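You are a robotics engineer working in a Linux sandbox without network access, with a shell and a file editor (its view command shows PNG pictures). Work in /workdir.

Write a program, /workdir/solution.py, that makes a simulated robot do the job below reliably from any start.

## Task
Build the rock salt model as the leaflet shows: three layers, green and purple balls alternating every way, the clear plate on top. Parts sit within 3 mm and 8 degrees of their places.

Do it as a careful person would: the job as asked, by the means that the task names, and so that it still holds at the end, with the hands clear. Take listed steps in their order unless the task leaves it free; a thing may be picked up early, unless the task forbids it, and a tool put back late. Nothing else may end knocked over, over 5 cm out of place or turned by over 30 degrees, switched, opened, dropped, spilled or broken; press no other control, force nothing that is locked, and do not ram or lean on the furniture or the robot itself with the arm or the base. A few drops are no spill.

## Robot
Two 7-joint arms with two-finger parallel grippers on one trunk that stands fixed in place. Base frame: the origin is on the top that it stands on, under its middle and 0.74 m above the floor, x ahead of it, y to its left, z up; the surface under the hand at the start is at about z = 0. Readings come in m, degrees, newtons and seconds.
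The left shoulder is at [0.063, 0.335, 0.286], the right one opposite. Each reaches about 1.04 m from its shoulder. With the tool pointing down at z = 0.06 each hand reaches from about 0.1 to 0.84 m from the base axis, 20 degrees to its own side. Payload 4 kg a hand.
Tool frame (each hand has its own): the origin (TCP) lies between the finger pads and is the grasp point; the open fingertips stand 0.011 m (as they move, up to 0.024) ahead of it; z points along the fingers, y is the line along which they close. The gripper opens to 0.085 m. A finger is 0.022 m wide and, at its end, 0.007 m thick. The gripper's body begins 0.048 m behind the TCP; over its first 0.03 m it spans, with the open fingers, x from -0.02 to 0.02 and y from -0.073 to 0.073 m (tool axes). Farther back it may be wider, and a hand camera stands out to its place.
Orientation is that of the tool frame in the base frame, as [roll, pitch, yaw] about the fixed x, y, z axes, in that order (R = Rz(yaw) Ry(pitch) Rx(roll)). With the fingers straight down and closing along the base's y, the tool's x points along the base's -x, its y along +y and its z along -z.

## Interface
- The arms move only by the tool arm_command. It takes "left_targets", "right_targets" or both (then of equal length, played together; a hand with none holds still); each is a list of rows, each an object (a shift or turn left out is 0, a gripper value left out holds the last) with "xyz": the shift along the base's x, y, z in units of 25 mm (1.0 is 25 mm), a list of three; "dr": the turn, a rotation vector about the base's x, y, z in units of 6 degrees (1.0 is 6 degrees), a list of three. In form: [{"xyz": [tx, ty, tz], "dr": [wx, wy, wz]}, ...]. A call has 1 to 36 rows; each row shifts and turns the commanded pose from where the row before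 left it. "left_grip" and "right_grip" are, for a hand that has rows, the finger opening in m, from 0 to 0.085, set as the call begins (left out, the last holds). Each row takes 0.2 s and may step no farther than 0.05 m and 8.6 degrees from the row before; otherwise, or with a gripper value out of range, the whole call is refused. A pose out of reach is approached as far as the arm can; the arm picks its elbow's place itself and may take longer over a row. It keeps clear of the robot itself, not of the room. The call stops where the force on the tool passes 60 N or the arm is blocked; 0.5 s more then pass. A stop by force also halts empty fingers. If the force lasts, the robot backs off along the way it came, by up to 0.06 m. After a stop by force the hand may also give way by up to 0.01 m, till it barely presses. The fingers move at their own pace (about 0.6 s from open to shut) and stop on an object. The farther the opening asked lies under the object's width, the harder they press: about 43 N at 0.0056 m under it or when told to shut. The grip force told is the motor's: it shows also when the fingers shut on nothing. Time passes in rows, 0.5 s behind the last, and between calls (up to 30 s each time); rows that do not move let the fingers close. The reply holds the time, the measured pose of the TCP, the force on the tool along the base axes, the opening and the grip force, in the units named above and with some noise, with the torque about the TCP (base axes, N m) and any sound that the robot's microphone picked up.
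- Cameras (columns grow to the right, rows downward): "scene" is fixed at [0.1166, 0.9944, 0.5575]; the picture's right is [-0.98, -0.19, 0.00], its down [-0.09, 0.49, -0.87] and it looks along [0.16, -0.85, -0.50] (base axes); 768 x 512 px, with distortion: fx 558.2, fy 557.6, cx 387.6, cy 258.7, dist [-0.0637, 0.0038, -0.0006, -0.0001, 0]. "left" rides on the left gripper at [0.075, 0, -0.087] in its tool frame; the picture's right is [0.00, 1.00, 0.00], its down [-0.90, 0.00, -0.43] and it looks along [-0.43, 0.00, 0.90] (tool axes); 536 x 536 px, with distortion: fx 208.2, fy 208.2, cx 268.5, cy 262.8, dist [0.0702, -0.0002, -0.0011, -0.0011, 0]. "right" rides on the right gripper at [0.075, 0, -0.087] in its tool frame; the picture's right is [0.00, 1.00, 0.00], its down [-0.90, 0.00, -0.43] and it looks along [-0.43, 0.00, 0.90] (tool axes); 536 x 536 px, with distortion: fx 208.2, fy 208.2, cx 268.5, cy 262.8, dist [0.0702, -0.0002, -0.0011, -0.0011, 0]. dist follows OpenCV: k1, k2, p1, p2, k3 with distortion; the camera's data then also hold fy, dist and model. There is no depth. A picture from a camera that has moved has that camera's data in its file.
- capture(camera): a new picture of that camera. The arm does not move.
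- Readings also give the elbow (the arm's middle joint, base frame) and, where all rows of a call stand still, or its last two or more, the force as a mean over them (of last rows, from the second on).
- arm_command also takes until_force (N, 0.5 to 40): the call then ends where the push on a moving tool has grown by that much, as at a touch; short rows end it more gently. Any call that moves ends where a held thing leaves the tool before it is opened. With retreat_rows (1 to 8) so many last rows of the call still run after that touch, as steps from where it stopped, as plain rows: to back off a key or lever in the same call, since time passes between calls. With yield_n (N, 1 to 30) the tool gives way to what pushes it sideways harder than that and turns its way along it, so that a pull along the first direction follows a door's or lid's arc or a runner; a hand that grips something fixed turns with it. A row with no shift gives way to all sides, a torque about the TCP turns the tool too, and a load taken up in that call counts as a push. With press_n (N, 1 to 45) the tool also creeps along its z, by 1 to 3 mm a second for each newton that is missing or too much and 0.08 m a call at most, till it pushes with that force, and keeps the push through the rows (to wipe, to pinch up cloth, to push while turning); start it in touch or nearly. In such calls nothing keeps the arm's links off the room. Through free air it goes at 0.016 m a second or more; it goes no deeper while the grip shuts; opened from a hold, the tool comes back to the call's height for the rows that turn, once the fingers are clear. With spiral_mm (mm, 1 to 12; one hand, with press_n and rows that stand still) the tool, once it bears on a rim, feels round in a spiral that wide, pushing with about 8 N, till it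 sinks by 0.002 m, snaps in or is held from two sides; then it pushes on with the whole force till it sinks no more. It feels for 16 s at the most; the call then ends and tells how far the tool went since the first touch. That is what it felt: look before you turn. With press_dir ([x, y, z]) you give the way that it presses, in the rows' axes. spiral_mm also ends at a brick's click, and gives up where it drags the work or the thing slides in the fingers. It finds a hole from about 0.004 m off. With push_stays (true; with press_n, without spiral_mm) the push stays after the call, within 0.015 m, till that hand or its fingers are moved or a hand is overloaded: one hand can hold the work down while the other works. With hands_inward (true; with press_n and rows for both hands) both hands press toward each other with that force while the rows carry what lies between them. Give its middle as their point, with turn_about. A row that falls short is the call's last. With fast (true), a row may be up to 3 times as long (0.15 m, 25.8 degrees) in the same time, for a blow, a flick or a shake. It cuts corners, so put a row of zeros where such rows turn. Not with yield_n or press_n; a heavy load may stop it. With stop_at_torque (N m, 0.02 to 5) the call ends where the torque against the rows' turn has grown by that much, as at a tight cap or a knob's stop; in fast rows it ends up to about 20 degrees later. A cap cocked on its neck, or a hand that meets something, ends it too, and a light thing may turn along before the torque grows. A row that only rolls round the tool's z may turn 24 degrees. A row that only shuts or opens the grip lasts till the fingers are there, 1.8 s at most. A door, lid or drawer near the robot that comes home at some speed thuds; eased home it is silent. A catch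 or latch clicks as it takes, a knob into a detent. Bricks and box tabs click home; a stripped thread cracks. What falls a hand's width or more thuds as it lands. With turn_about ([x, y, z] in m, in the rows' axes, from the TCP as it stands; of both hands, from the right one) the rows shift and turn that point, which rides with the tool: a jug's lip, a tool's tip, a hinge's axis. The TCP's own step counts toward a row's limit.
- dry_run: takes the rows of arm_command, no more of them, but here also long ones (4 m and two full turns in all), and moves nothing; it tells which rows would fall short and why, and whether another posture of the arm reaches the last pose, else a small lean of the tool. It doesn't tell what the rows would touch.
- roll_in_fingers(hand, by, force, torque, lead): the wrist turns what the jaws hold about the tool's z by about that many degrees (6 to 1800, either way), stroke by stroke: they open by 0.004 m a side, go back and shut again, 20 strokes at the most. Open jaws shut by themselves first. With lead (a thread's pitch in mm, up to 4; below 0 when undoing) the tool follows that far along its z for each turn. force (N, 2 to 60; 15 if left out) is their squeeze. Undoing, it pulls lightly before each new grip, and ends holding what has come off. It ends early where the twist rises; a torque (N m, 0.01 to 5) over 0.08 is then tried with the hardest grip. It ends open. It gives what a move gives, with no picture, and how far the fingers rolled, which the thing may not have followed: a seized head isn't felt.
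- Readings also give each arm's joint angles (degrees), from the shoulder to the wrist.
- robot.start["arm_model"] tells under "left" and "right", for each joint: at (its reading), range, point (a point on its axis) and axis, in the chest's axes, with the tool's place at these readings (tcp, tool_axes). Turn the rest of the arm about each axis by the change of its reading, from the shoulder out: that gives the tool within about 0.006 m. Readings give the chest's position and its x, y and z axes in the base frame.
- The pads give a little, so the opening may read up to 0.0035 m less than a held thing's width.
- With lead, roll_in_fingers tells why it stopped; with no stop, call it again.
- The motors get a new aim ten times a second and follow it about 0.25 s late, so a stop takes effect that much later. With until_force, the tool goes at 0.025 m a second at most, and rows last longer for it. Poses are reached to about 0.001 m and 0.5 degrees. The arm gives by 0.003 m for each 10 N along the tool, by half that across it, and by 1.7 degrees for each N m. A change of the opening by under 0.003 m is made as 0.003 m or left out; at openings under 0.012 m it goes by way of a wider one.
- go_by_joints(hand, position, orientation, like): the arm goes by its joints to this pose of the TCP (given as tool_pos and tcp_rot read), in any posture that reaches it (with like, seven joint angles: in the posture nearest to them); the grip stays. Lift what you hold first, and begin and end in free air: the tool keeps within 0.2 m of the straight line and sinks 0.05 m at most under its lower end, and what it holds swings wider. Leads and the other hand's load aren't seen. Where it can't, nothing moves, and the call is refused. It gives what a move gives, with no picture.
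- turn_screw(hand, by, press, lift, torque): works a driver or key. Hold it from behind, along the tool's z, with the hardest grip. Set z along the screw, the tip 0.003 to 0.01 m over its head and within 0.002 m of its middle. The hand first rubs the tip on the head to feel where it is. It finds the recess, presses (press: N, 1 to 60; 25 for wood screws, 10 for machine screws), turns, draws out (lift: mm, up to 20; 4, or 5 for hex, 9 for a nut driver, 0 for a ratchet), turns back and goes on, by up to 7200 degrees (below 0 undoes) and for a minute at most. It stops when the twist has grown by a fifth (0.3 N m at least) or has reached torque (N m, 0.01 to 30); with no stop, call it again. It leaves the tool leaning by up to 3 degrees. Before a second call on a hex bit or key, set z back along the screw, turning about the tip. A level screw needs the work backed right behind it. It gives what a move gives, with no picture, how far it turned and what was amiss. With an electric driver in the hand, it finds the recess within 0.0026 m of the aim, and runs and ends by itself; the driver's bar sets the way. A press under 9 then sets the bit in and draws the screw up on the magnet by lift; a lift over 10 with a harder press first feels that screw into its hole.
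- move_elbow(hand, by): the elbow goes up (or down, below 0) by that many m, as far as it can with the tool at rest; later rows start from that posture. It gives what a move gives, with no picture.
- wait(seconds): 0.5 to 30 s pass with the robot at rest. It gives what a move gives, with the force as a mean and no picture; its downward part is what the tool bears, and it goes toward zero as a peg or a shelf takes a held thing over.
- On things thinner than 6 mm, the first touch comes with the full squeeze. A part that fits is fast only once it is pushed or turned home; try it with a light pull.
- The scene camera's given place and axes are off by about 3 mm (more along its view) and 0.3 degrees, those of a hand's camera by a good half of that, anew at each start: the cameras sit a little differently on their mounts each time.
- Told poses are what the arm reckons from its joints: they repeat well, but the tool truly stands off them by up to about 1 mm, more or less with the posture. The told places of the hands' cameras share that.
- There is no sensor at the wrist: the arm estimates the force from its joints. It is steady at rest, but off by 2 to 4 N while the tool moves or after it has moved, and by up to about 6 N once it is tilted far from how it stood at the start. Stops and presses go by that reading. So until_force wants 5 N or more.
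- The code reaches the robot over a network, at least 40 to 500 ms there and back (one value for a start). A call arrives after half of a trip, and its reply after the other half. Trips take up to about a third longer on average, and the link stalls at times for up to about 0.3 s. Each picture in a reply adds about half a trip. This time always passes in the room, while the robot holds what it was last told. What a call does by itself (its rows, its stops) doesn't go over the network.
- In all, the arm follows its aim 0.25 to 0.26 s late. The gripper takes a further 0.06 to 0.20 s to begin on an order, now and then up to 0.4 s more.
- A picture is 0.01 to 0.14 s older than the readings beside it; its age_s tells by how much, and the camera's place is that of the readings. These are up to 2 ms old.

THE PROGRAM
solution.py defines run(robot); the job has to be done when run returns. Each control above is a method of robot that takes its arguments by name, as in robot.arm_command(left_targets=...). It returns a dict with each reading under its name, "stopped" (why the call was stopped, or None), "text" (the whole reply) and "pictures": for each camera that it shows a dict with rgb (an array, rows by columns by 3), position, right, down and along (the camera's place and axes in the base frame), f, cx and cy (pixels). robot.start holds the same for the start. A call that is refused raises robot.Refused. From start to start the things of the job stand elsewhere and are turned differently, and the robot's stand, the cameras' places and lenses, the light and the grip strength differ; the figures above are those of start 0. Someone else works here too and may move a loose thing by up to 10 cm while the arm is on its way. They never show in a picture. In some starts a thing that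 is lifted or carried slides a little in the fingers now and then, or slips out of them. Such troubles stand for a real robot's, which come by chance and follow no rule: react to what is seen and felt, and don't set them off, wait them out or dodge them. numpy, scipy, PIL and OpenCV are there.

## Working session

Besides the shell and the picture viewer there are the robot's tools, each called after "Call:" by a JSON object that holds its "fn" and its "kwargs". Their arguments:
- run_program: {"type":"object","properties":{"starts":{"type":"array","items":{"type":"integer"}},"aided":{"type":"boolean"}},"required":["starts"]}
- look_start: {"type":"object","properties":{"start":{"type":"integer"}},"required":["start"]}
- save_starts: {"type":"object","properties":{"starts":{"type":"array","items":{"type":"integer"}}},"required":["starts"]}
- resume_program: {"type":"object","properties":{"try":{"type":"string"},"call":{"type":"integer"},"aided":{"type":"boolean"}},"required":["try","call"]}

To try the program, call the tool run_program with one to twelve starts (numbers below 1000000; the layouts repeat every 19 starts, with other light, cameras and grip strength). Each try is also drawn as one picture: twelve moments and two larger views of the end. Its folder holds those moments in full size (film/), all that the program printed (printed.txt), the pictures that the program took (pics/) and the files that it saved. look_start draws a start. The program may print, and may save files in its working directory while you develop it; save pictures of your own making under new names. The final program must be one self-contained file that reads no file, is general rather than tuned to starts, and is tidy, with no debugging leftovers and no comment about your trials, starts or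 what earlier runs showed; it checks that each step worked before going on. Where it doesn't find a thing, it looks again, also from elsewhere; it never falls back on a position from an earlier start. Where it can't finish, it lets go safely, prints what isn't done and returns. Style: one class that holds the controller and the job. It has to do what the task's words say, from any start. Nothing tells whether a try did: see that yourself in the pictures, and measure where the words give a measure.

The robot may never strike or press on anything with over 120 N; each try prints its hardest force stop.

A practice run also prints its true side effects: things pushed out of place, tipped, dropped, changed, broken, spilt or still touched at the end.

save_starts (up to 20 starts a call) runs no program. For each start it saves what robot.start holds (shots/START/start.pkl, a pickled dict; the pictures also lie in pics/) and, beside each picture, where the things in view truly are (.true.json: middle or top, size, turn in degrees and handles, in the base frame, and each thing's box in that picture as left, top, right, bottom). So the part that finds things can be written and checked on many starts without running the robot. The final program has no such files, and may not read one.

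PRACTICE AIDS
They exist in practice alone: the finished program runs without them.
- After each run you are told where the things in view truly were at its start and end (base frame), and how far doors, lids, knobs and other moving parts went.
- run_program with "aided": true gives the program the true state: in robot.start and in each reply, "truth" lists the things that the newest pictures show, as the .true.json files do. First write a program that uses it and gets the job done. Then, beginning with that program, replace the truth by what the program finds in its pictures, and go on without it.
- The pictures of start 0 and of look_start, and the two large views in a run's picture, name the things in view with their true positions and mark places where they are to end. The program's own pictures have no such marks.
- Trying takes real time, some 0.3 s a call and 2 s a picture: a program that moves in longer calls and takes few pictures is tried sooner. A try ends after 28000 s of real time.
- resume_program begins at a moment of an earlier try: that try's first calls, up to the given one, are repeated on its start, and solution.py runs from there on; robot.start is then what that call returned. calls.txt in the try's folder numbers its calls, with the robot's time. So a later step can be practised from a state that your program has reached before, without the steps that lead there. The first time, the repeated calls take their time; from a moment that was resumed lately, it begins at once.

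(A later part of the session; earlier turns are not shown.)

```bash
cd /workdir && wc -l src/*.py && cat build.sh && cat src/a_head.py
```

```text
  206 src/a_head.py
  291 src/b_vision.py
  234 src/c_fits.py
  110 src/d_space.py
  577 src/f_job.py
 1418 total
#!/bin/sh
cd /workdir; cat src/[a-z]_*.py > solution.py; [ "$1" = d ] && cat dev/debug.py >> solution.py; python -m pyflakes solution.py 2>/dev/null; python -c "import ast;ast.parse(open('solution.py').read())"; wc -l solution.py
"""Builds the rock salt model: twelve balls threaded on four rods, layer by layer, then the top plate.

Lengths are in metres and angles in degrees. A tool pose is [x, y, z, heading, lean, roll]: heading
is the bearing of the side that carries the camera, and lean tips the tool so that the camera rises.
"""
from types import SimpleNamespace as Bag

import cv2
import numpy as np
from scipy.spatial.transform import Rotation

HANDS = ("left", "right")
SIDE = {"left": 1.0, "right": -1.0}
UP = np.array([0.0, 0.0, 1.0])
FLIP = np.diag([1.0, -1.0, -1.0])

# The kit.
COLOURS = ("green", "purple")
RADIUS = {"green": 0.016, "purple": 0.011, "plate": 0.009}  # where each part is gripped
SLEEVE_HALF, SLEEVE_RADIUS, BORE_RADIUS = 0.022, 0.0055, 0.0036
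BASE_HALF, BASE_TOP, DOT_RADIUS = 0.0642, 0.020, 0.0141
PITCH, ROD_TOP, ROD_RADIUS, LAYERS = 0.044, 0.166, 0.0025, 3
PLATE_HALF, PLATE_THICK, HOLE_RADIUS = 0.0342, 0.004, 0.0026
KNOB_MIDDLE, KNOB_TOP, PLATE_SEAT = 0.02, 0.027, BASE_TOP + LAYERS * PITCH
BOARD_HALF, BOARD_TOP, PEG_TOP = np.array([0.085, 0.055]), 0.012, 0.028
PEGS = np.array([[x, y, 0.0] for x in (-0.056, 0.0, 0.056) for y in (-0.03, 0.03)])
LEAFLET_HALF, LEAFLET_DEPTH, LEAFLET_TOP = 0.21, 0.193, 0.265

# The part of the table that is searched, as (x, y) of two corners.
AREA = np.array([[-0.04, -0.68], [0.76, 0.68]])

RIM_POINTS = 64  # places at which a ball's outline is sought

# The hands.
FINGER_AHEAD = 0.024  # fingertips ahead of the TCP, at the openings used for gripping
CAMERA_PLACE = np.array([0.075, 0.0, -0.087])
WIDE = 0.085
TRANSIT, HIGH = 0.23, 0.32  # TCP heights that clear the rods, and everything
GAP, SQUEEZE = 0.011, 0.007  # opening beyond a part's width, and grip under it
HOVER = 0.065  # length of the slow approach to a part
TOUCH = 6.0  # newtons that end a careful move
LOWEST = 0.124  # TCP height at which the palm still clears a rod's tip
PARK = (0.39, 0.56, 0.34, 35.0)
# Places (x, y, z, heading) from which the left hand looks the table over; the right one mirrors them.
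TOURS = (((0.30, 0.47, 0.33, 110.0), (0.33, 0.27, 0.33, 0.0), (0.28, 0.10, 0.33, -100.0)),
         ((0.26, 0.54, 0.33, 170.0), (0.42, 0.40, 0.33, 40.0), (0.42, 0.12, 0.33, -20.0), (0.22, 0.12, 0.33, -165.0)))

PATIENCE = 14  # rounds without progress after which the job is given up

# Ways to grip, each with its cost: the tool's lean, and how far the fingertips reach past the grip point.
STANDING_LEANS = {0: 0.0, -10: 0.9, 10: 0.9, -20: 1.2, 20: 1.2, -28: 1.3, 28: 1.3, -36: 1.5, 36: 1.5, -44: 1.8, 44: 1.8}
LYING_LEANS = {-26: 2.0, -33: 2.1, -19: 2.3, 0: 4.5, 20: 4.8}
DEPTHS = {0.012: 0.0, 0.0085: 0.15, 0.0055: 0.4}
# Where a part is sought between the fingers, from where it was last seen (tool frame).
SLIDES = np.array([[0, 0, 0], [0, 0, 7], [0, 0, 14], [0, 0, -7], [-7, 0, 0], [7, 0, 0]]) / 1000
# Offsets (towards the camera, sideways) at which a part is offered to the rods, one try after another.
NUDGES = ((0, 0), (0, 0), (0.003, 0), (-0.003, 0), (0, 0.003), (0, -0.003))


# ---------------------------------------------------------------- geometry

def unit(v):
    return v / np.maximum(np.linalg.norm(v, axis=-1, keepdims=True), 1e-12)


def dot(a, b):
    return np.sum(a * b, axis=-1)


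def wrap(angle, period=360.0):
    return (angle + period / 2) % period - period / 2


def bearing(v):
    return np.degrees(np.arctan2(v[..., 1], v[..., 0]))


def level(angle):
    """The horizontal unit vector of that bearing."""
    a = np.radians(angle)
    return np.stack([np.cos(a), np.sin(a), np.zeros_like(a)], -1)


def spin(angle):
    """The rotation about the vertical by that angle."""
    return np.stack(np.broadcast_arrays(level(angle), level(angle + 90.0), UP), -1)


def at_height(point, z):
    return np.array([point[0], point[1], z])


def apart(a, b):
    """The horizontal distance between two points."""
    return np.linalg.norm((a - b)[..., :2], axis=-1)


def angle_between(a, b):
    return np.degrees(np.arccos(np.clip(dot(unit(a), unit(b)), -1, 1)))


def across(axis):
    """Two unit vectors square to the axis and to each other."""
    first = unit(np.cross(axis, [0.53, 0.61, 0.59]))
    return first, np.cross(axis, first)


def ring(axis, count):
    """Unit vectors all round the axis."""
    first, second = across(axis)
    a = np.linspace(0, 2 * np.pi, count, endpoint=False)[:, None]
    return first[..., None, :] * np.cos(a) + second[..., None, :] * np.sin(a)


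def make_pose(point, heading, lean=0.0, roll=0.0):
    return np.array([*point, heading, lean, roll], float)


def shifted(pose, shift):
    return pose + np.concatenate([shift, np.zeros_like(shift)], -1)


def raised(pose, z):
    """The pose, lifted to that height if it is lower."""
    return np.maximum(pose, [-np.inf, -np.inf, z, -np.inf, -np.inf, -np.inf])


def drawn_back(pose, length):
    return shifted(pose, -length * tool_axes(pose)[..., 2])


def tool_axes(pose):
    turns = Rotation.from_euler("ZXY", (pose[..., [3, 5, 4]] * [1, 1, -1]).reshape(-1, 3), degrees=True)
    return turns.as_matrix().reshape(*pose.shape[:-1], 3, 3) @ FLIP


def pose_of(point, axes):
    angles = Rotation.from_matrix(axes @ FLIP).as_euler("ZXY", degrees=True)
    return np.concatenate([point, angles[..., [0, 2, 1]] * [1, -1, 1]], -1)


def near(a, b, distance, angle):
    """Whether two poses lie within that distance and that angle of each other."""
    turn = Rotation.from_matrix(tool_axes(a).T @ tool_axes(b)).magnitude()
    return np.linalg.norm(a[:3] - b[:3]) <= distance and np.degrees(turn) <= angle


def read_pose(state, hand):
    axes = Rotation.from_euler("xyz", state[hand + "_tcp_rot"], degrees=True).as_matrix()
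    return pose_of(np.array(state[hand + "_tool_pos"]), axes)


def reading_bias(state, hand):
    """The small shift that brings a hand's readings into line with the told places of its camera."""
    pose = read_pose(state, hand)
    return np.clip(state["pictures"][hand]["position"] - pose[:3] - tool_axes(pose) @ CAMERA_PLACE, -0.002, 0.002)


def line(a, b, step=0.035, turn=7.0):
    """Poses from a to b, no more than a row apart."""
    count = max(np.linalg.norm(b[:3] - a[:3]) / step, np.linalg.norm(b[3:] - a[3:]) / turn, 1)
    return np.linspace(a, b, int(np.ceil(count)) + 1)


def part_axes(axis, beside):
    """Axes whose third is the given one, and whose second is as near as can be to beside."""
    first = unit(np.cross(beside, axis))
    return np.column_stack([first, np.cross(axis, first), axis])


def grip_point(part):
    return part.centre + part.axes[:, 2] * (KNOB_MIDDLE if part.kind == "plate" else 0.0)


def rod_feet(base):
    """Where the rods stand. Rods 0 and 2 have the green dots."""
    return base.centre + level(base.yaw + 45.0 + 90.0 * np.arange(4)) * PITCH / np.sqrt(2)


def seat(base, rod, layer):
    return at_height(rod_feet(base)[rod], BASE_TOP + PITCH * (layer + 0.5))


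def colour_at(rod, layer):
    return COLOURS[(rod + layer) % 2]


def gripper_spheres(width):
    """Spheres (x, y, z, radius) in the tool frame that fill the hand at that opening, fingers first."""
    h = width / 2
    tip = min(np.sqrt(0.057 ** 2 - (h - 0.005) ** 2) - 0.032, 0.0245)
    half = [(x, h + 0.0035, tip - z, 0.0036) for x in (-0.0075, 0, 0.0075) for z in (0.003, 0.01, 0.017, 0.024)]
    half += [(x, h + y, tip - z, r) for x in (-0.005, 0.005) for y, z, r in ((0.006, 0.022, 0.005), (0.008, 0.031, 0.008))]
    half += [(x, h + y, tip - z, 0.011) for x in (-0.004, 0.004) for y, z in ((0.011, 0.041), (0.022, 0.051))]
    for t in np.linspace(0, 1, 6):
        y, z = np.array([h + 0.008, tip - 0.045]) * (1 - t) + np.array([0.013, -0.077]) * t
        half += [(x, y, z, 0.0075) for x in (-0.012, 0.012)]
    for t in (0.3, 0.65, 1.0):
        y, z = np.array([h + 0.022, tip - 0.051]) * (1 - t) + np.array([0.057, -0.07 - 0.3 * h]) * t
        half.append((0.0, y, z, 0.014))
    half += [(0.0, 0.028, -0.083, 0.024), (0.062, 0.024, -0.165, 0.028)]
    half = np.array(half)
    middle = [(0, 0, -0.072, 0.022), (0, 0, -0.108, 0.04), (0.048, 0, -0.112, 0.018), (0.079, 0, -0.096, 0.025)]
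    middle += [(0, 0, -z, 0.05) for z in (0.15, 0.19, 0.23, 0.27, 0.31)]
    return np.vstack([np.stack([half, half * [1, -1, 1, 1]], 1).reshape(-1, 4), middle])
```

```bash
cd /workdir && cat src/f_job.py | sed -n 1,420p
```

```text
# ---------------------------------------------------------------- the controller and the job

class RockSaltBuilder:
    """Works with one hand at a time, and keeps a model of the table that each picture brings up to date."""

    def __init__(self, robot):
        self.robot, self.state = robot, robot.start
        self.arms = {hand: arm_geometry(robot.start, hand) for hand in HANDS}
        self.biases = {hand: reading_bias(robot.start, hand) for hand in HANDS}
        self.mounts = {}
        self.hand = None
        self.held = None  # the part in the hand, in the tool frame
        self.leaflet = self.base = None
        self.boards, self.loose, self.setbacks = [], [], []
        self.stacks, self.capped = np.zeros(4, int), False
        self.unsure = True  # whether the whole table wants looking over

    # ------------------------------------------------------------ the job

    def run(self):
        try:
            for hand in sorted(HANDS, key=lambda hand: -abs(self.pose(hand)[1])):
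                self.take_over(hand)
            self.build()
            self.park()
        except self.robot.Refused as refusal:
            print("The robot refused a move:", refusal)
        if self.capped:
            print("The model is built.")
        else:
            print(f"Not done: {4 * LAYERS - self.stacks.sum()} balls and the top plate are not on the rods.")

    def build(self):
        idle = 0  # rounds since a part last went on the rods
        while not self.capped and idle < PATIENCE:
            placed = self.stacks.sum()
            if self.unsure:
                self.survey(TOURS[idle % len(TOURS)])
            plans = [self.plan_grasp(part) for part in self.loose if part.kind in self.wanted()]
            plan = min(filter(None, plans), key=lambda plan: plan.cost, default=None)
            if not plan:
                self.unsure, idle = True, idle + 2
            elif self.pick(plan):
                self.install()
                self.put_down()
            idle = 0 if self.stacks.sum() > placed else idle + 1

    def open_rods(self, kind):
        """The rods on which the layer being built still lacks a ball of that colour."""
        layer = self.stacks.min()
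        return [rod for rod in range(4) if self.stacks[rod] == layer < LAYERS and colour_at(rod, layer) == kind]

    def wanted(self):
        return [colour for colour in COLOURS if self.open_rods(colour)] or ["plate"]

    def pick(self, plan):
        """Takes a part up, measuring it anew from above, from close by and from between the fingers."""
        part = plan.part
        self.take_over(plan.hand)
        if not self.travel(raised(drawn_back(plan.pose, HOVER), TRANSIT), grip=2 * RADIUS[part.kind] + GAP):
            return self.give_way(plan)
        views = [self.look()]
        self.take_stock(views, around(part.centre, 0.2))
        if not any(other is part for other in self.loose) or not self.measure(part, views):
            self.forget(part)
            return False
        fresh = self.plan_grasp(part, like=plan)
        if not fresh or fresh.cost > plan.cost + 0.5:
            return False
        for back in (HOVER, 0.0):
            plan, point = fresh, grip_point(part)
            if not (self.go(drawn_back(plan.pose, HOVER), still=2 * bool(back))
                    and (back or self.go(plan.pose, step=0.005, still=1, careful=True))):
                return self.give_way(plan)
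            views.append(self.look())
            if not self.measure(part, views):
                return self.give_way(plan)
            fresh = self.plan_grasp(part, like=plan) if back else plan
            if not fresh:
                return self.give_way(plan)
        shift = grip_point(part) - point
        if np.linalg.norm(shift) > 0.006:
            return self.give_way(plan)
        self.align(shifted(plan.pose, shift))
        self.set_grip(2 * RADIUS[part.kind] - SQUEEZE)
        self.hold(part)
        self.held.centre[1] = 0.0
        self.forget(part)
        if self.holding() and self.go(shifted(self.pose(), 0.02 * UP), step=0.01):
            self.go(raised(self.pose(), TRANSIT))
        return self.holding() or self.give_way(plan)

    def install(self):
        """Lowers the part in the hand over its rod or rods, lets it go, and sees that it sits."""
        plan, misses = None, 0
        for _ in range(14):
            plan = plan and self.plan_install(like=plan) or self.plan_install()
            if not plan or misses == len(NUDGES):
                return
            self.travel(plan.over)
            if not self.holding():
                return
            view = self.look()
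            self.measure_held(view)
            if not (self.locate_base([view], around(self.base.centre, 0.2)) or self.search_base()):
                self.unsure = True
                return
            plan = self.plan_install(like=plan)
            if not plan or not near(plan.over, self.pose(), 0.004, 4.0):
                continue
            nudge = spin(plan.over[3]) @ [*NUDGES[misses], 0.0]
            self.align(shifted(plan.over, nudge))
            if self.thread(plan, nudge):
                self.release()
                return self.confirm(plan)
            misses += 1

    def thread(self, plan, nudge):
        """Lowers the part gently; if it does not go over the rod, takes it back up."""
        start = self.pose()
        down = self.go(shifted(plan.pose, nudge), step=0.004, careful=True)
        for _ in range(2):
            if not down and self.holding() and self.pose()[2] < plan.over[2] - 0.026:
                down = self.go(make_pose(at_height(self.pose(), plan.pose[2]), *plan.pose[3:]), step=0.003, careful=True)
        if not self.held or not self.holding():
            return True
        if down or self.pose()[2] < plan.pose[2] + (0.002 if plan.rod is None else 0.02):
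            base = fit_base(self.look(), self.base, self.stacks)
            if base and apart(base.centre, self.base.centre) < 0.006:
                self.base = base
                return True
        self.go(raised(self.pose(), start[2]), step=0.01)
        return False

    def confirm(self, plan):
        """Looks at the model from a little aside to see whether the part just released is on it."""
        above = raised(self.pose(), TRANSIT)
        self.go(shifted(self.pose(), 0.03 * UP), step=0.01)
        asides = np.array([[shifted(above, level(above[3]) * step)] for step in (0.05, 0.025, 0.0)])
        best, _ = cheapest(self.arms[self.hand], asides, np.array([0.0, 0.3, 0.6]), gripper_spheres(WIDE), self.solids())
        self.go(above)
        self.go(above if best is None else asides[best, 0], grip=WIDE, still=2)
        view = self.look()
        if plan.rod is None:
            self.capped = self.shows_plate(view)
            seated = self.capped
        else:
            more = self.stacks + (np.arange(4) == plan.rod)
            base = fit_base(view, self.base, more) or self.base
            seated = shows_more(view, base, self.stacks, plan.rod) > 0
            self.stacks = more if seated else self.stacks
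        self.unsure = self.unsure or not seated
        print(f"{plan.kind}: {'in place' if seated else 'not seen in place'}")

    def put_down(self):
        """Stands what is still in the hand on a free spot, from where it can be taken from straight above."""
        for spare in reversed(range(6)):
            plan = self.held and self.plan_put_down()
            if not plan:
                break
            self.travel(raised(plan.pose, TRANSIT))
            if not self.holding():
                return
            view = self.look()
            self.measure_held(view)
            self.take_stock([view], around(plan.spot, 0.2))
            plan = self.plan_put_down(like=plan)
            if plan and (self.lower(plan.pose) or not spare):
                self.loose += [self.carried()] if self.held else []
                self.release()
                return self.withdraw()
            if plan:
                self.setbacks.append((plan.spot, plan.pose[3]))
                self.go(raised(self.pose(), TRANSIT))
        if self.held:
            self.travel(self.station(*TOURS[0][0]))
            self.lower(make_pose(at_height(self.pose(), 0.04), self.pose()[3]))
            self.release()
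            self.withdraw()
            self.unsure = True

    def lower(self, pose):
        """Brings the part straight down to that pose; tells whether nothing was in its way."""
        self.go(raised(pose, TRANSIT))
        if (self.go(shifted(pose, 0.07 * UP), still=1)
                and self.go(shifted(pose, 0.008 * UP), step=0.005, careful=True)):
            self.go(pose, step=0.002, careful=True)
        return not self.holding() or self.pose()[2] < pose[2] + 0.005

    def give_way(self, plan):
        """Backs off from a grasp that went wrong, and makes the same grasp less attractive."""
        self.setbacks.append((plan.part.centre, plan.pose[3]))
        self.withdraw()
        return False

    def forget(self, part):
        self.loose = [other for other in self.loose if other is not part]

    # ------------------------------------------------------------ plans

    def solids(self, without=None):
        capsules = self.robot_capsules()
        slabs = [(board, BOARD_HALF, BOARD_TOP) for board in self.boards]
        for board in self.boards:
            capsules += [(peg, peg + PEG_TOP * UP, 0.003) for peg in board.centre + PEGS @ spin(board.yaw).T]
        if self.base:
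            slabs.append((self.base, BASE_HALF + 0.001, BASE_TOP))
            for rod, foot in enumerate(rod_feet(self.base)):
                capsules.append((foot, foot + (ROD_TOP - ROD_RADIUS) * UP, ROD_RADIUS))
                capsules += [(seat(self.base, rod, layer),) * 2 + (RADIUS[colour_at(rod, layer)],) for layer in range(self.stacks[rod])]
        for part in self.loose:
            if part is not without:
                capsules += part_capsules(part)
            elif part.kind == "plate":
                slabs.append((Bag(centre=part.centre, yaw=bearing(part.axes[:, 0])), PLATE_HALF, PLATE_THICK - 0.002))
        return Bag(capsules=capsules, slabs=slabs, leaflet=self.leaflet)

    def robot_capsules(self):
        """The stand, the shoulders and the arm that is not at work."""
        capsules = [(np.zeros(3), 0.07 * UP, 0.055), (np.array([-0.035, 0, 0.1]), np.array([-0.135, 0, 0.7]), 0.03)]
        for hand, arm in self.arms.items():
            capsules += [(at_height(arm.shoulder, 0.0), arm.shoulder, 0.055), (arm.shoulder, arm.shoulder, 0.072)]
            if hand != self.hand and abs(self.pose(hand)[1]) > 0.5:
                pose = self.pose(hand)
                joints = [arm.shoulder, np.array(self.state[hand + "_elbow"]), drawn_back(pose, arm.links[2])[:3], pose[:3]]
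                capsules += [(a, b, 0.07) for a, b in zip(joints, joints[1:])]
        return capsules

    def reluctance(self, point, headings):
        """The cost of trying again where, and how, it went wrong before."""
        return sum((0.15 + 0.5 * (np.abs(wrap(headings - heading)) < 25)) * (apart(point, place) < 0.02)
                   for place, heading in self.setbacks)

    def plan_grasp(self, part, like=None):
        point, axis = grip_point(part), part.axes[:, 2]
        standing = axis[2] > 0.8
        headings = np.arange(0.0, 360.0, 15.0) if standing else bearing(axis) + np.array([0.0, 180.0])
        options = np.array([[*point, heading, lean, 0.0, depth, lean_cost + depth_cost] for heading in headings
                            for lean, lean_cost in (STANDING_LEANS if standing else LYING_LEANS).items()
                            for depth, depth_cost in DEPTHS.items()])
        if like:
            options = options[(np.abs(wrap(options[:, 3] - like.pose[3])) < (1 if standing else 25)) & (options[:, 4] == like.pose[4])]
            if not len(options):
                return None
        poses = drawn_back(options[:, :6], FINGER_AHEAD - options[:, 6:7])
        hovers = drawn_back(poses, HOVER)
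        routes = np.stack([poses, drawn_back(poses, HOVER / 3), hovers, raised(hovers, 0.16), raised(hovers, TRANSIT),
                           shifted(poses, 0.02 * UP), shifted(poses, 0.07 * UP), raised(poses, TRANSIT)], 1)
        plans, working = [], self.hand
        for self.hand in [like.hand] if like else HANDS:
            here, arm = self.pose(), self.arms[self.hand]
            costs = (options[:, 7] + self.reluctance(point, poses[:, 3]) + 0.2 * np.abs(wrap(poses[:, 3] - here[3])) / 180
                     + 0.3 * apart(point, here[:3]) + 0.3 * (self.hand != working) + (apart(self.base.centre, arm.shoulder) > 0.68))
            best, cost = cheapest(arm, routes, costs, gripper_spheres(2 * RADIUS[part.kind] + GAP), self.solids(without=part))
            if best is not None:
                plans.append(Bag(part=part, hand=self.hand, pose=poses[best], cost=cost))
        self.hand = working
        return min(plans, key=lambda plan: plan.cost, default=None)

    def placing(self, points, axes):
        """Tool poses that bring the part in the hand to those points with those axes."""
        turns = axes @ self.held.axes.T
        return pose_of(points - turns @ self.held.centre, turns)

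    def plan_install(self, like=None):
        kind, base = self.held.kind, self.base
        if angle_between(self.held.axes[:, 2], -UP) > 15:
            return None
        if kind == "plate":
            options = [(None, turn, at_height(base.centre, PLATE_SEAT + 0.0003), 0.0) for turn in range(0, 360, 90)]
        else:
            low = LOWEST - self.held.centre[2]
            options = [(rod, turn, np.maximum(seat(base, rod, self.stacks[rod]) + 0.001 * UP, [-1, -1, low]),
                        0.5 * abs(wrap(turn - 45 - 90 * rod)) / 180) for rod in self.open_rods(kind) for turn in range(0, 360, 15)]
        options = [option for option in options if not like or option[:2] == (like.rod, like.turn)]
        rods, turns, points, costs = zip(*options)
        poses = self.placing(np.array(points), spin(base.yaw + np.array(turns)))
        rise = ROD_TOP + 0.015 + (0.0 if kind == "plate" else SLEEVE_HALF) - np.array(points)[:, 2:]
        routes = np.stack([shifted(poses, k * rise * UP) for k in (0, 0.3, 0.6, 1)], 1)
        best, _ = cheapest(self.arms[self.hand], routes, np.array(costs), gripper_spheres(2 * RADIUS[kind] + GAP), self.solids())
        return None if best is None else Bag(kind=kind, rod=rods[best], turn=turns[best], pose=poses[best], over=routes[best, -1])

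    def plan_put_down(self, like=None):
        kind, solids = self.held.kind, self.solids()
        spots = np.array([like.spot] if like else [[x, y, 0.0] for x in np.arange(0.18, 0.45, 0.03) for y in np.arange(-0.45, 0.46, 0.03)])
        room = distances(spots + 0.012 * UP, solids) - (0.06 if kind == "plate" else 0.035)
        reach = np.array([apart(spots, arm.shoulder) for arm in self.arms.values()])
        usable = (room > 0) & (reach.min(0) > 0.18) & (np.abs(reach - 0.45) < 0.18).any(0)
        rests = {"plate": [(np.eye(3), 0.0, 0.0)]}.get(kind, [(np.eye(3), SLEEVE_HALF, 0.0), (part_axes(level(0.0), level(90.0)), RADIUS[kind], 3.0)])
        options = [(spot, yaw, k, cost + 12 * max(0.035 - free, 0)) for spot, free in zip(spots[usable], room[usable])
                   for yaw in ([like.yaw] if like else np.arange(0.0, 360.0, 20.0))
                   for k, (_, _, cost) in enumerate(rests) if not like or k == like.rest]
        if not options:
            return None
        spots, yaws, ways, costs = map(np.array, zip(*options))
        axes, heights = (np.array([rest[k] for rest in rests])[ways] for k in (0, 1))
        poses = self.placing(spots + (heights[:, None] - 0.0005) * UP, spin(yaws) @ axes)
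        away = drawn_back(poses, 0.04)
        routes = np.stack([poses, shifted(poses, 0.03 * UP), shifted(poses, 0.09 * UP), raised(poses, TRANSIT), away, raised(away, TRANSIT)], 1)
        costs = costs + self.reluctance(spots, poses[:, 3]) + 0.5 * apart(spots, self.pose()[:3]) + 0.2 * np.abs(wrap(poses[:, 3] - self.pose()[3])) / 180
        best, _ = cheapest(self.arms[self.hand], routes, costs, gripper_spheres(2 * RADIUS[kind] + GAP), solids)
        return None if best is None else Bag(spot=spots[best], yaw=yaws[best], rest=ways[best], pose=poses[best])

    def plan_travel(self, goal):
        """The shortest way to a pose high over the table that the arm can follow without touching anything."""
        arm, here, solids = self.arms[self.hand], self.pose(), self.solids()
        twist = self.state[self.hand + "_joint angles"][6] * arm.twist_sign
        carried = np.vstack([gripper_spheres(self.width()), *([part_spheres(self.held)] if self.held else [])])
        best = None, np.inf
        for z in (0.0, 0.27, HIGH) if self.leaflet and self.base else (HIGH,):
            for turns in (-360, 0, 360):
                end = make_pose(goal[:3], here[3] + wrap(goal[3] - here[3]) + turns, *goal[4:])
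                a, b = raised(here, z), raised(end, z)
                for middle in (line(a, b), swing(arm, a, b)):
                    path = np.vstack([line(here, a)[:-1] if a[2] > here[2] else middle[:0], middle, line(b, end)[1:] if b[2] > end[2] else middle[:0]])
                    limb = posture(arm, path)
                    if abs(np.unwrap(limb.twist[::-1], period=360)[-1] - twist) > 180:
                        continue
                    centres, radii = limb_spheres(arm, path, carried)
                    gaps, slack = (distances(centres, solids) - radii).min(1), ease(limb)
                    cost = (len(path) + 2e4 * max(min(0.012, gaps[0], gaps[-1]) - gaps.min(), 0)
                            + 5 * max(min(0, slack[0], slack[-1]) - slack.min(), 0))
                    if cost < best[1]:
                        best = path, cost
        return best[0]

    # ------------------------------------------------------------ seeing

    def look(self):
        picture = self.robot.capture(camera=self.hand)["pictures"][self.hand]
        close = mounted(make_view(picture, self.pose(), self.width()), self.mounts.get(self.hand, np.zeros(6)))
        held = [(a, b, radius + 0.003) for a, b, radius in part_capsules(self.carried())] if self.held else []
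        view = hiding(close, self.robot_capsules() + held)
        view.hand, view.near = self.hand, close
        if self.leaflet:
            paint(view, view.clear, leaflet_face(self.leaflet), 0)
        return view

    def survey(self, tour):
        """Looks the whole table over with both hands, and builds the model of it anew."""
        self.leaflet, views = None, []
        for hand in sorted(HANDS, key=lambda hand: hand != self.hand):
            self.take_over(hand)
            for station in tour:
                self.travel(self.station(*station), grip=WIDE)
                views.append(self.look())
        self.leaflet = next(iter(spot_leaflet(views)), None)
        for view in views if self.leaflet else ():
            paint(view, view.clear, leaflet_face(self.leaflet), 0)
        self.boards, self.loose = [], []
        if not (self.take_stock(views, AREA) and self.leaflet):
            self.loose = []
            return
        for hand in sorted(HANDS, key=lambda hand: hand != self.hand):
            if hand not in self.mounts and not self.stacks.any():
                self.take_over(hand)
                self.calibrate([view for view in views if view.hand == hand])
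        self.unsure = False

    def calibrate(self, views):
        """Finds how the camera sits on the hand, from pictures of the base taken from several sides."""
        shoulder = self.arms[self.hand].shoulder
        for _ in range(2):
            azimuth, reach = bearing(self.base.centre - shoulder), apart(self.base.centre, shoulder)
            above = at_height(shoulder + level(azimuth) * np.clip(reach, 0.25, 0.62), TRANSIT)
            for turn in (-120.0, 0.0, 120.0):
                self.travel(make_pose(above, azimuth + SIDE[self.hand] * turn))
                views.append(self.look())
            self.locate_base(views[-1:], around(self.base.centre, 0.2))
            agreeing = [view for view in views if (base := fit_base(view, self.base, self.stacks)) and apart(base.centre, self.base.centre) < 0.012]
            if len(agreeing) >= 4:
                self.mounts[self.hand] = fit_mount(agreeing, self.base).x[3:]
                return

    def locate_base(self, views, area):
        """Measures the base where it was, or else seeks it in that area; tells whether it was seen."""
        def guesses():
            yield from [self.base] if self.base else []
            for place in spot_bases(views, area):
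                yaw = self.base.yaw if self.base else place.yaw
                for turn in sorted(wrap(place.yaw - yaw + 90.0 * np.arange(4)), key=abs)[:2]:
                    yield Bag(centre=place.centre, yaw=yaw + turn)

        for guess in guesses():
            for view in sorted(views, key=lambda view: -np.mean([exposure(view, foot) for foot in rod_feet(guess)]))[:2]:
                base = fit_base(view, guess, self.stacks)
                if base:
                    self.base = base
                    self.loose = [part for part in self.loose if apart(rod_feet(base), part.centre).min() > 0.015]
                    return True
        return False

    def search_base(self):
        """Looks for the base from higher up, towards several sides."""
        here = self.pose()
        azimuth = bearing(here[:3] - self.arms[self.hand].shoulder)
        for turn in (0.0, 120.0, -120.0):
            self.travel(make_pose(at_height(here, HIGH), azimuth + turn))
            if self.locate_base([self.look()], AREA):
                return True
        return False

    def take_stock(self, views, area):
        """Brings the model up to date inside that area; tells whether the base was seen."""
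        def best_view(point):
            return max(views, key=lambda view: exposure(view, point))

        base_seen = self.locate_base(views, area)
        for place in spot_boards(views, area):
            others = [board for board in self.boards if apart(board.centre, place.centre) > 0.105]
            board = fit_board(best_view(place.centre), place)
            if board or len(others) == len(self.boards):
                self.boards = others + [board or place]
        if self.base:
            rods = [(foot + BASE_TOP * UP, foot + top * UP, radius) for foot in rod_feet(self.base)
                    for top, radius in ((BASE_TOP, DOT_RADIUS + 0.004), (ROD_TOP, 0.005))]
            views = [hiding(view, rods + stack_capsules(self.base, self.stacks)) for view in views]
        for kind in RADIUS:
```

```bash
cd /workdir && cat src/f_job.py | sed -n 420,600p; cat src/d_space.py
```

```text
        for kind in RADIUS:
            places = spot_plates(views, area) if kind == "plate" else spot_balls(views, kind, area)
            for part in [part for part in self.loose if part.kind == kind]:
                view = best_view(part.centre)
                seen_at = on_ray(view, part.centre, PLATE_THICK if kind == "plate" else SLEEVE_HALF)
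                others = [place for place in places if apart(place.centre, seen_at) > 0.01]
                in_sight = exposure(view, part.centre) > 0.7 and (np.abs(part.centre[:2] - area.mean(0)) < np.ptp(area, axis=0) / 2 - 0.04).all()
                if len(others) == len(places) and in_sight and not self.measure(part, [view]):
                    self.forget(part)
                places = others
            for place in places:
                z = self.support(place.centre) if kind == "plate" else SLEEVE_HALF
                part = Bag(kind=kind, centre=at_height(place.centre, z), axes=spin(place.yaw))
                if self.measure(part, [best_view(part.centre)]):
                    self.loose = [other for other in self.loose if other.kind != kind or apart(other.centre, part.centre) > 0.018] + [part]
        return base_seen

    def support(self, point):
        """The height of the surface under a point."""
        return max([top for slab, half, top in self.solids().slabs
                    if (np.abs((point - slab.centre) @ spin(slab.yaw))[:2] < half).all()], default=0.0)

    def measure(self, part, views):
        """Places a loose part by pictures, of which the last is the closest; tells whether it is there."""
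        view = views[-1]
        if part.kind == "plate":
            fit = fit_plate([view], part.centre, part.axes, [0.005, 0.005, 1e-5, 0.01, 0.01, 8], (7, 4, 2))
            if fit.share < 0.5 or fit.count < 30 or not shows_knob(view, fit.centre, fit.axes):
                return False
            part.centre, part.axes = fit.centre, fit.axes
            return True
        fit = fit_sphere([view], part.kind, part.centre, [0.008] * 3, (7, 3))
        if fit.share < 0.5 or fit.count < 10:
            return False
        axis = fit_axis(view, part.kind, fit.centre, UP, 90.0)
        if axis[2] > 0.8:
            axis = UP
        height = SLEEVE_HALF if axis is UP else RADIUS[part.kind]
        z = fit_sphere(views, part.kind, fit.centre, [0.008] * 3, (4, 2), axis).centre[2]
        centre = min((on_ray(view, fit.centre, floor + height) for floor in (0.0, BOARD_TOP, BASE_TOP)),
                     key=lambda centre: ((centre[2] - z) / 0.006) ** 2 + 4 * (abs(self.support(centre) + height - centre[2]) > 0.001))
        part.centre = fit_sphere(views[-2:], part.kind, centre, [0.003, 0.003, 1e-5], (2,), axis).centre
        part.axes = part_axes(axis, level(bearing(axis) + 90.0))
        return True

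    def measure_held(self, view):
        """Sees whether the part has slid or turned between the fingers."""
        part, pose = self.held, self.pose()
        axes = tool_axes(pose).T
        view = Bag(**{**vars(view.near), "origin": axes @ (view.origin - pose[:3]), "axes": axes @ view.axes})
        fit = fit_held(Bag(**vars(view)), part)
        if fit and part.kind == "plate":
            part.centre, part.axes = fit.centre, fit.axes
        elif fit:
            part.centre = fit.centre
            axis = fit_axis(view, part.kind, fit.centre, part.axes[:, 2], 45.0)
            if angle_between(axis, part.axes[:, 2]) > 4:
                part.axes = part_axes(axis, part.axes[:, 1])
        return fit

    def shows_plate(self, view):
        seat_centre = at_height(self.base.centre, PLATE_SEAT)
        fit = fit_plate([view], seat_centre, spin(self.base.yaw), [0.002, 0.002, 0.002, 2, 2, 2], (6, 3, 2))
        return bool(fit.share > 0.35 and np.linalg.norm(fit.centre - seat_centre) < 0.006)

    # ------------------------------------------------------------ moving

    def pose(self, hand=None):
        hand = hand or self.hand
        return shifted(read_pose(self.state, hand), self.biases[hand])

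    def width(self):
        return self.state[self.hand + "_width"]

    def station(self, x, y, z, heading):
        return make_pose([x, y * SIDE[self.hand], z], heading * SIDE[self.hand])

    def follow(self, path, grip=None, still=0, careful=False):
        """Plays a path, then that many rows at rest; tells whether the hand got to its end."""
        turns = Rotation.from_matrix(tool_axes(path))
        shifts, spins = np.diff(path[:, :3], axis=0) / 0.025, (turns[1:] * turns[:-1].inv()).as_rotvec(degrees=True) / 6
        rows = [{"xyz": shift.tolist(), "dr": turn.tolist()} for shift, turn in zip(shifts, spins)]
        rows += [{"xyz": [0.0, 0.0, 0.0]}] * still
        options = {"until_force": TOUCH} if careful else {}
        if grip is not None:
            options[self.hand + "_grip"] = float(grip)
        for first in range(0, len(rows), 36):
            self.state = self.robot.arm_command(**{self.hand + "_targets": rows[first:first + 36]}, **options)
            if self.state["stopped"] or not near(self.pose(), path[min(first + 36, len(path) - 1)], 0.01, 5.0):
                return False
        return True

    def go(self, goal, step=0.035, **options):
        here = self.pose()
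        return self.follow(line(here, make_pose(goal[:3], here[3] + wrap(goal[3] - here[3]), *goal[4:]), step), **options)

    def align(self, goal):
        """Takes out what is left between the measured pose and the goal."""
        for tolerance in (0.0006, 0.001):
            if not near(self.pose(), goal, tolerance, 0.7):
                self.go(goal, still=1)

    def travel(self, goal, grip=None):
        for _ in range(2):
            if self.follow(self.plan_travel(goal), grip=grip, still=2):
                return True
            if self.held and not self.holding():
                return False
        return False

    def withdraw(self):
        """Takes the open hand back the way it came, and up."""
        if self.pose()[2] < TRANSIT - 0.03:
            self.go(drawn_back(self.pose(), 0.04), step=0.012)
        self.go(raised(self.pose(), TRANSIT))

    def park(self):
        self.travel(self.station(*PARK), grip=None if self.held else WIDE)

    def take_over(self, hand):
        """Makes that hand the one at work, with the other out of its way."""
        if self.hand not in (None, hand):
            self.park()
        self.hand = hand

        self.follow(np.array([self.pose()] * 2), grip=opening, still=3)

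    def release(self):
        if self.held:
            self.set_grip(2 * RADIUS[self.held.kind] + GAP)
        self.held = None

    def hold(self, part):
        pose = self.pose()
        axes = tool_axes(pose).T
        self.held = Bag(kind=part.kind, centre=axes @ (part.centre - pose[:3]), axes=axes @ part.axes)
        if part.kind != "plate":
            axis = self.held.axes[:, 2]
            self.held.axes = part_axes(axis * np.sign(dot(axis, [0.6, 0.0, -0.8])), [0.0, -1.0, 0.0])

    def carried(self):
        """The part in the hand, in the base frame."""
        pose = self.pose()
        axes = tool_axes(pose)
        return Bag(kind=self.held.kind, centre=pose[:3] + axes @ self.held.centre, axes=axes @ self.held.axes)

    def holding(self):
        """Whether the part is still between the fingers; if it is gone, the table wants looking over."""
        if self.held and (abs(self.width() - 2 * RADIUS[self.held.kind] + 0.001) > 0.004 or "left the" in (self.state["stopped"] or "")):
            print(f"{self.held.kind}: not held")
            self.release()
            self.unsure = True
        return bool(self.held)


def run(robot):
    RockSaltBuilder(robot).run()


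# ---------------------------------------------------------------- room to move

def arm_geometry(start, hand):
    model = start["arm_model"][hand]
    points = np.array([*model["point"], model["tcp"]]) + start["chest position"]
    return Bag(shoulder=at_height(points[0], points[1, 2]), links=np.linalg.norm(np.diff(points[1::2], axis=0), axis=1),
               twist_sign=np.sign(np.dot(model["axis"][6], model["tool_axes"][2])))


def posture(arm, poses):
    """The arm at these tool poses with its elbow up: its wrist and elbow, and its last three joints' angles."""
    def angle(a, b, about):
        return np.degrees(np.arctan2(dot(np.cross(a, b), about), dot(a, b)))

    upper, fore, tool = arm.links
    _, closing, pointing = np.moveaxis(tool_axes(poses), -1, 0)
    wrist = poses[..., :3] - tool * pointing
    span = np.linalg.norm(wrist - arm.shoulder, axis=-1, keepdims=True)
    towards = (wrist - arm.shoulder) / span
    normal = unit(np.cross(UP, towards))
    along = np.clip((upper ** 2 - fore ** 2 + span ** 2) / (2 * span), -upper, upper)
    elbow = arm.shoulder + towards * along + np.cross(towards, normal) * np.sqrt(upper ** 2 - along ** 2)
    forearm = unit(wrist - elbow)
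    hinge = unit(np.cross(forearm, pointing))
    return Bag(wrist=wrist, elbow=elbow, span=span[..., 0], out=apart(wrist, arm.shoulder), roll=angle(normal, hinge, forearm),
               bend=angle(forearm, pointing, hinge), twist=angle(-hinge, closing, pointing))


def ease(limb):
    """How far a posture keeps from the arm's limits, in about degrees; below zero it is to be avoided."""
    return np.min([400 * (limb.span - 0.255), 400 * (0.73 - limb.span), 400 * (limb.out - 0.17), limb.bend - 18, 102 - limb.bend,
                   120 - np.abs(limb.roll), 150 - np.abs(limb.twist)], 0)


def swing(arm, a, b):
    """Poses from a to b that carry the wrist round the shoulder."""
    path = np.linspace(a, b, 60)
    back = arm.links[2] * tool_axes(path)[..., 2]
    ends = (path[:, :3] - back - arm.shoulder)[[0, -1]]
    wrist = level(np.linspace(*bearing(ends), 60)) * np.linspace(*np.linalg.norm(ends[:, :2], axis=1), 60)[:, None]
    path[:, :2] = (arm.shoulder + wrist + back)[:, :2]
    count = max(60 * np.linalg.norm(np.diff(path[:, :3], axis=0), axis=1).max() / 0.04, np.linalg.norm(b[3:] - a[3:]) / 7)
    return np.array([np.interp(np.linspace(0, 59, int(count) + 2), np.arange(60), column) for column in path.T]).T


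def part_capsules(part):
    axis = part.axes[:, 2]
    if part.kind != "plate":
        tip = axis * (SLEEVE_HALF - 0.003)
        return [(part.centre, part.centre, RADIUS[part.kind]), (part.centre - tip, part.centre + tip, SLEEVE_RADIUS)]
    along, beside = part.axes[:, 0] * PLATE_HALF, part.axes[:, 1] * PLATE_HALF
    strips = [(part.centre - along + beside * k, part.centre + along + beside * k, PLATE_THICK) for k in np.linspace(-1, 1, 11)]
    return strips + [(part.centre, grip_point(part), RADIUS["plate"] + 0.001)]


def part_spheres(part):
    """Spheres (x, y, z, radius) that cover a part."""
    if part.kind == "plate":
        return np.array([[*corner, 0.008] for corner in rod_feet(Bag(centre=np.zeros(3), yaw=0.0)) * 1.4 @ part.axes.T + part.centre])
    return np.array([[*(part.centre + part.axes[:, 2] * k * (SLEEVE_HALF - 0.004)), SLEEVE_RADIUS if k else RADIUS[part.kind]]
                     for k in (-1, 0, 1)])


def limb_spheres(arm, poses, carried):
    """Centres and radii of spheres that fill the hand and the forearm at each of these poses."""
    limb = posture(arm, poses)
    hand = poses[..., None, :3] + carried[:, :3] @ np.swapaxes(tool_axes(poses), -1, -2)
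    forearm = limb.wrist[..., None, :] + (limb.elbow - limb.wrist)[..., None, :] * np.linspace(0.12, 0.6, 5)[:, None]
    return np.concatenate([hand, forearm], -2), np.r_[carried[:, 3], [0.055] * 5]


def distances(points, solids):
    """How far each point is from the nearest of the solids, up to a hand's width."""
    flat = points.reshape(-1, 3)
    nearest = np.full(len(flat), 0.1)
    low, high = flat.min(0) - 0.1, flat.max(0) + 0.1
    for start, end, radius in solids.capsules:
        if (np.maximum(start, end) + radius > low).all() and (np.minimum(start, end) - radius < high).all():
            way = unit(end - start)
            along = np.clip((flat - start) @ way, 0, np.linalg.norm(end - start))
            nearest = np.minimum(nearest, np.linalg.norm(flat - start - along[:, None] * way, axis=1) - radius)
    for slab, half, top in solids.slabs:
        beyond = np.abs((flat - slab.centre) @ spin(slab.yaw)) - [*np.resize(half, 2), top]
        nearest = np.minimum(nearest, np.linalg.norm(np.maximum(beyond, 0), axis=1) + np.minimum(beyond.max(1), 0))
    if solids.leaflet:
        u, v, z = ((flat - solids.leaflet.centre) @ spin(solids.leaflet.yaw)).T
        face = (z * LEAFLET_DEPTH - u * LEAFLET_TOP) / np.hypot(LEAFLET_DEPTH, LEAFLET_TOP)
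        nearest = np.minimum(nearest, np.max([face, np.abs(v) - LEAFLET_HALF, u - LEAFLET_DEPTH, z - LEAFLET_TOP], 0) - 0.008)
    return nearest.reshape(points.shape[:-1])


def cheapest(arm, routes, costs, carried, solids):
    """Of these routes (rows of poses) the best that the arm can take: its index and its whole cost."""
    limb = posture(arm, routes)
    slack = ease(limb).min(1)
    costs = np.where(slack < 0, np.inf, costs + 0.2 * np.clip(1 - slack / 20, 0, 1))
    order = np.argsort(costs)[:min(np.isfinite(costs).sum(), 1500)]
    best = None, np.inf
    for batch in (order[k:k + 30] for k in range(0, len(order), 30)):
        if costs[batch[0]] >= best[1]:
            break
        centres, radii = limb_spheres(arm, routes[batch], carried)
        gap = (np.minimum(distances(centres, solids), centres[..., 2]) - radii).min((1, 2))
        astray = np.clip((np.abs(centres[..., 1]) + radii).max((1, 2)) - 0.6, 0, None)
        total = costs[batch] + np.interp(gap, [-0.0015, 0.0, 0.002, 0.007], [4.0, 1.6, 0.6, 0.0], np.inf) + 20 * astray
        if total.min() < best[1]:
            best = batch[total.argmin()], total.min()
    return best
```

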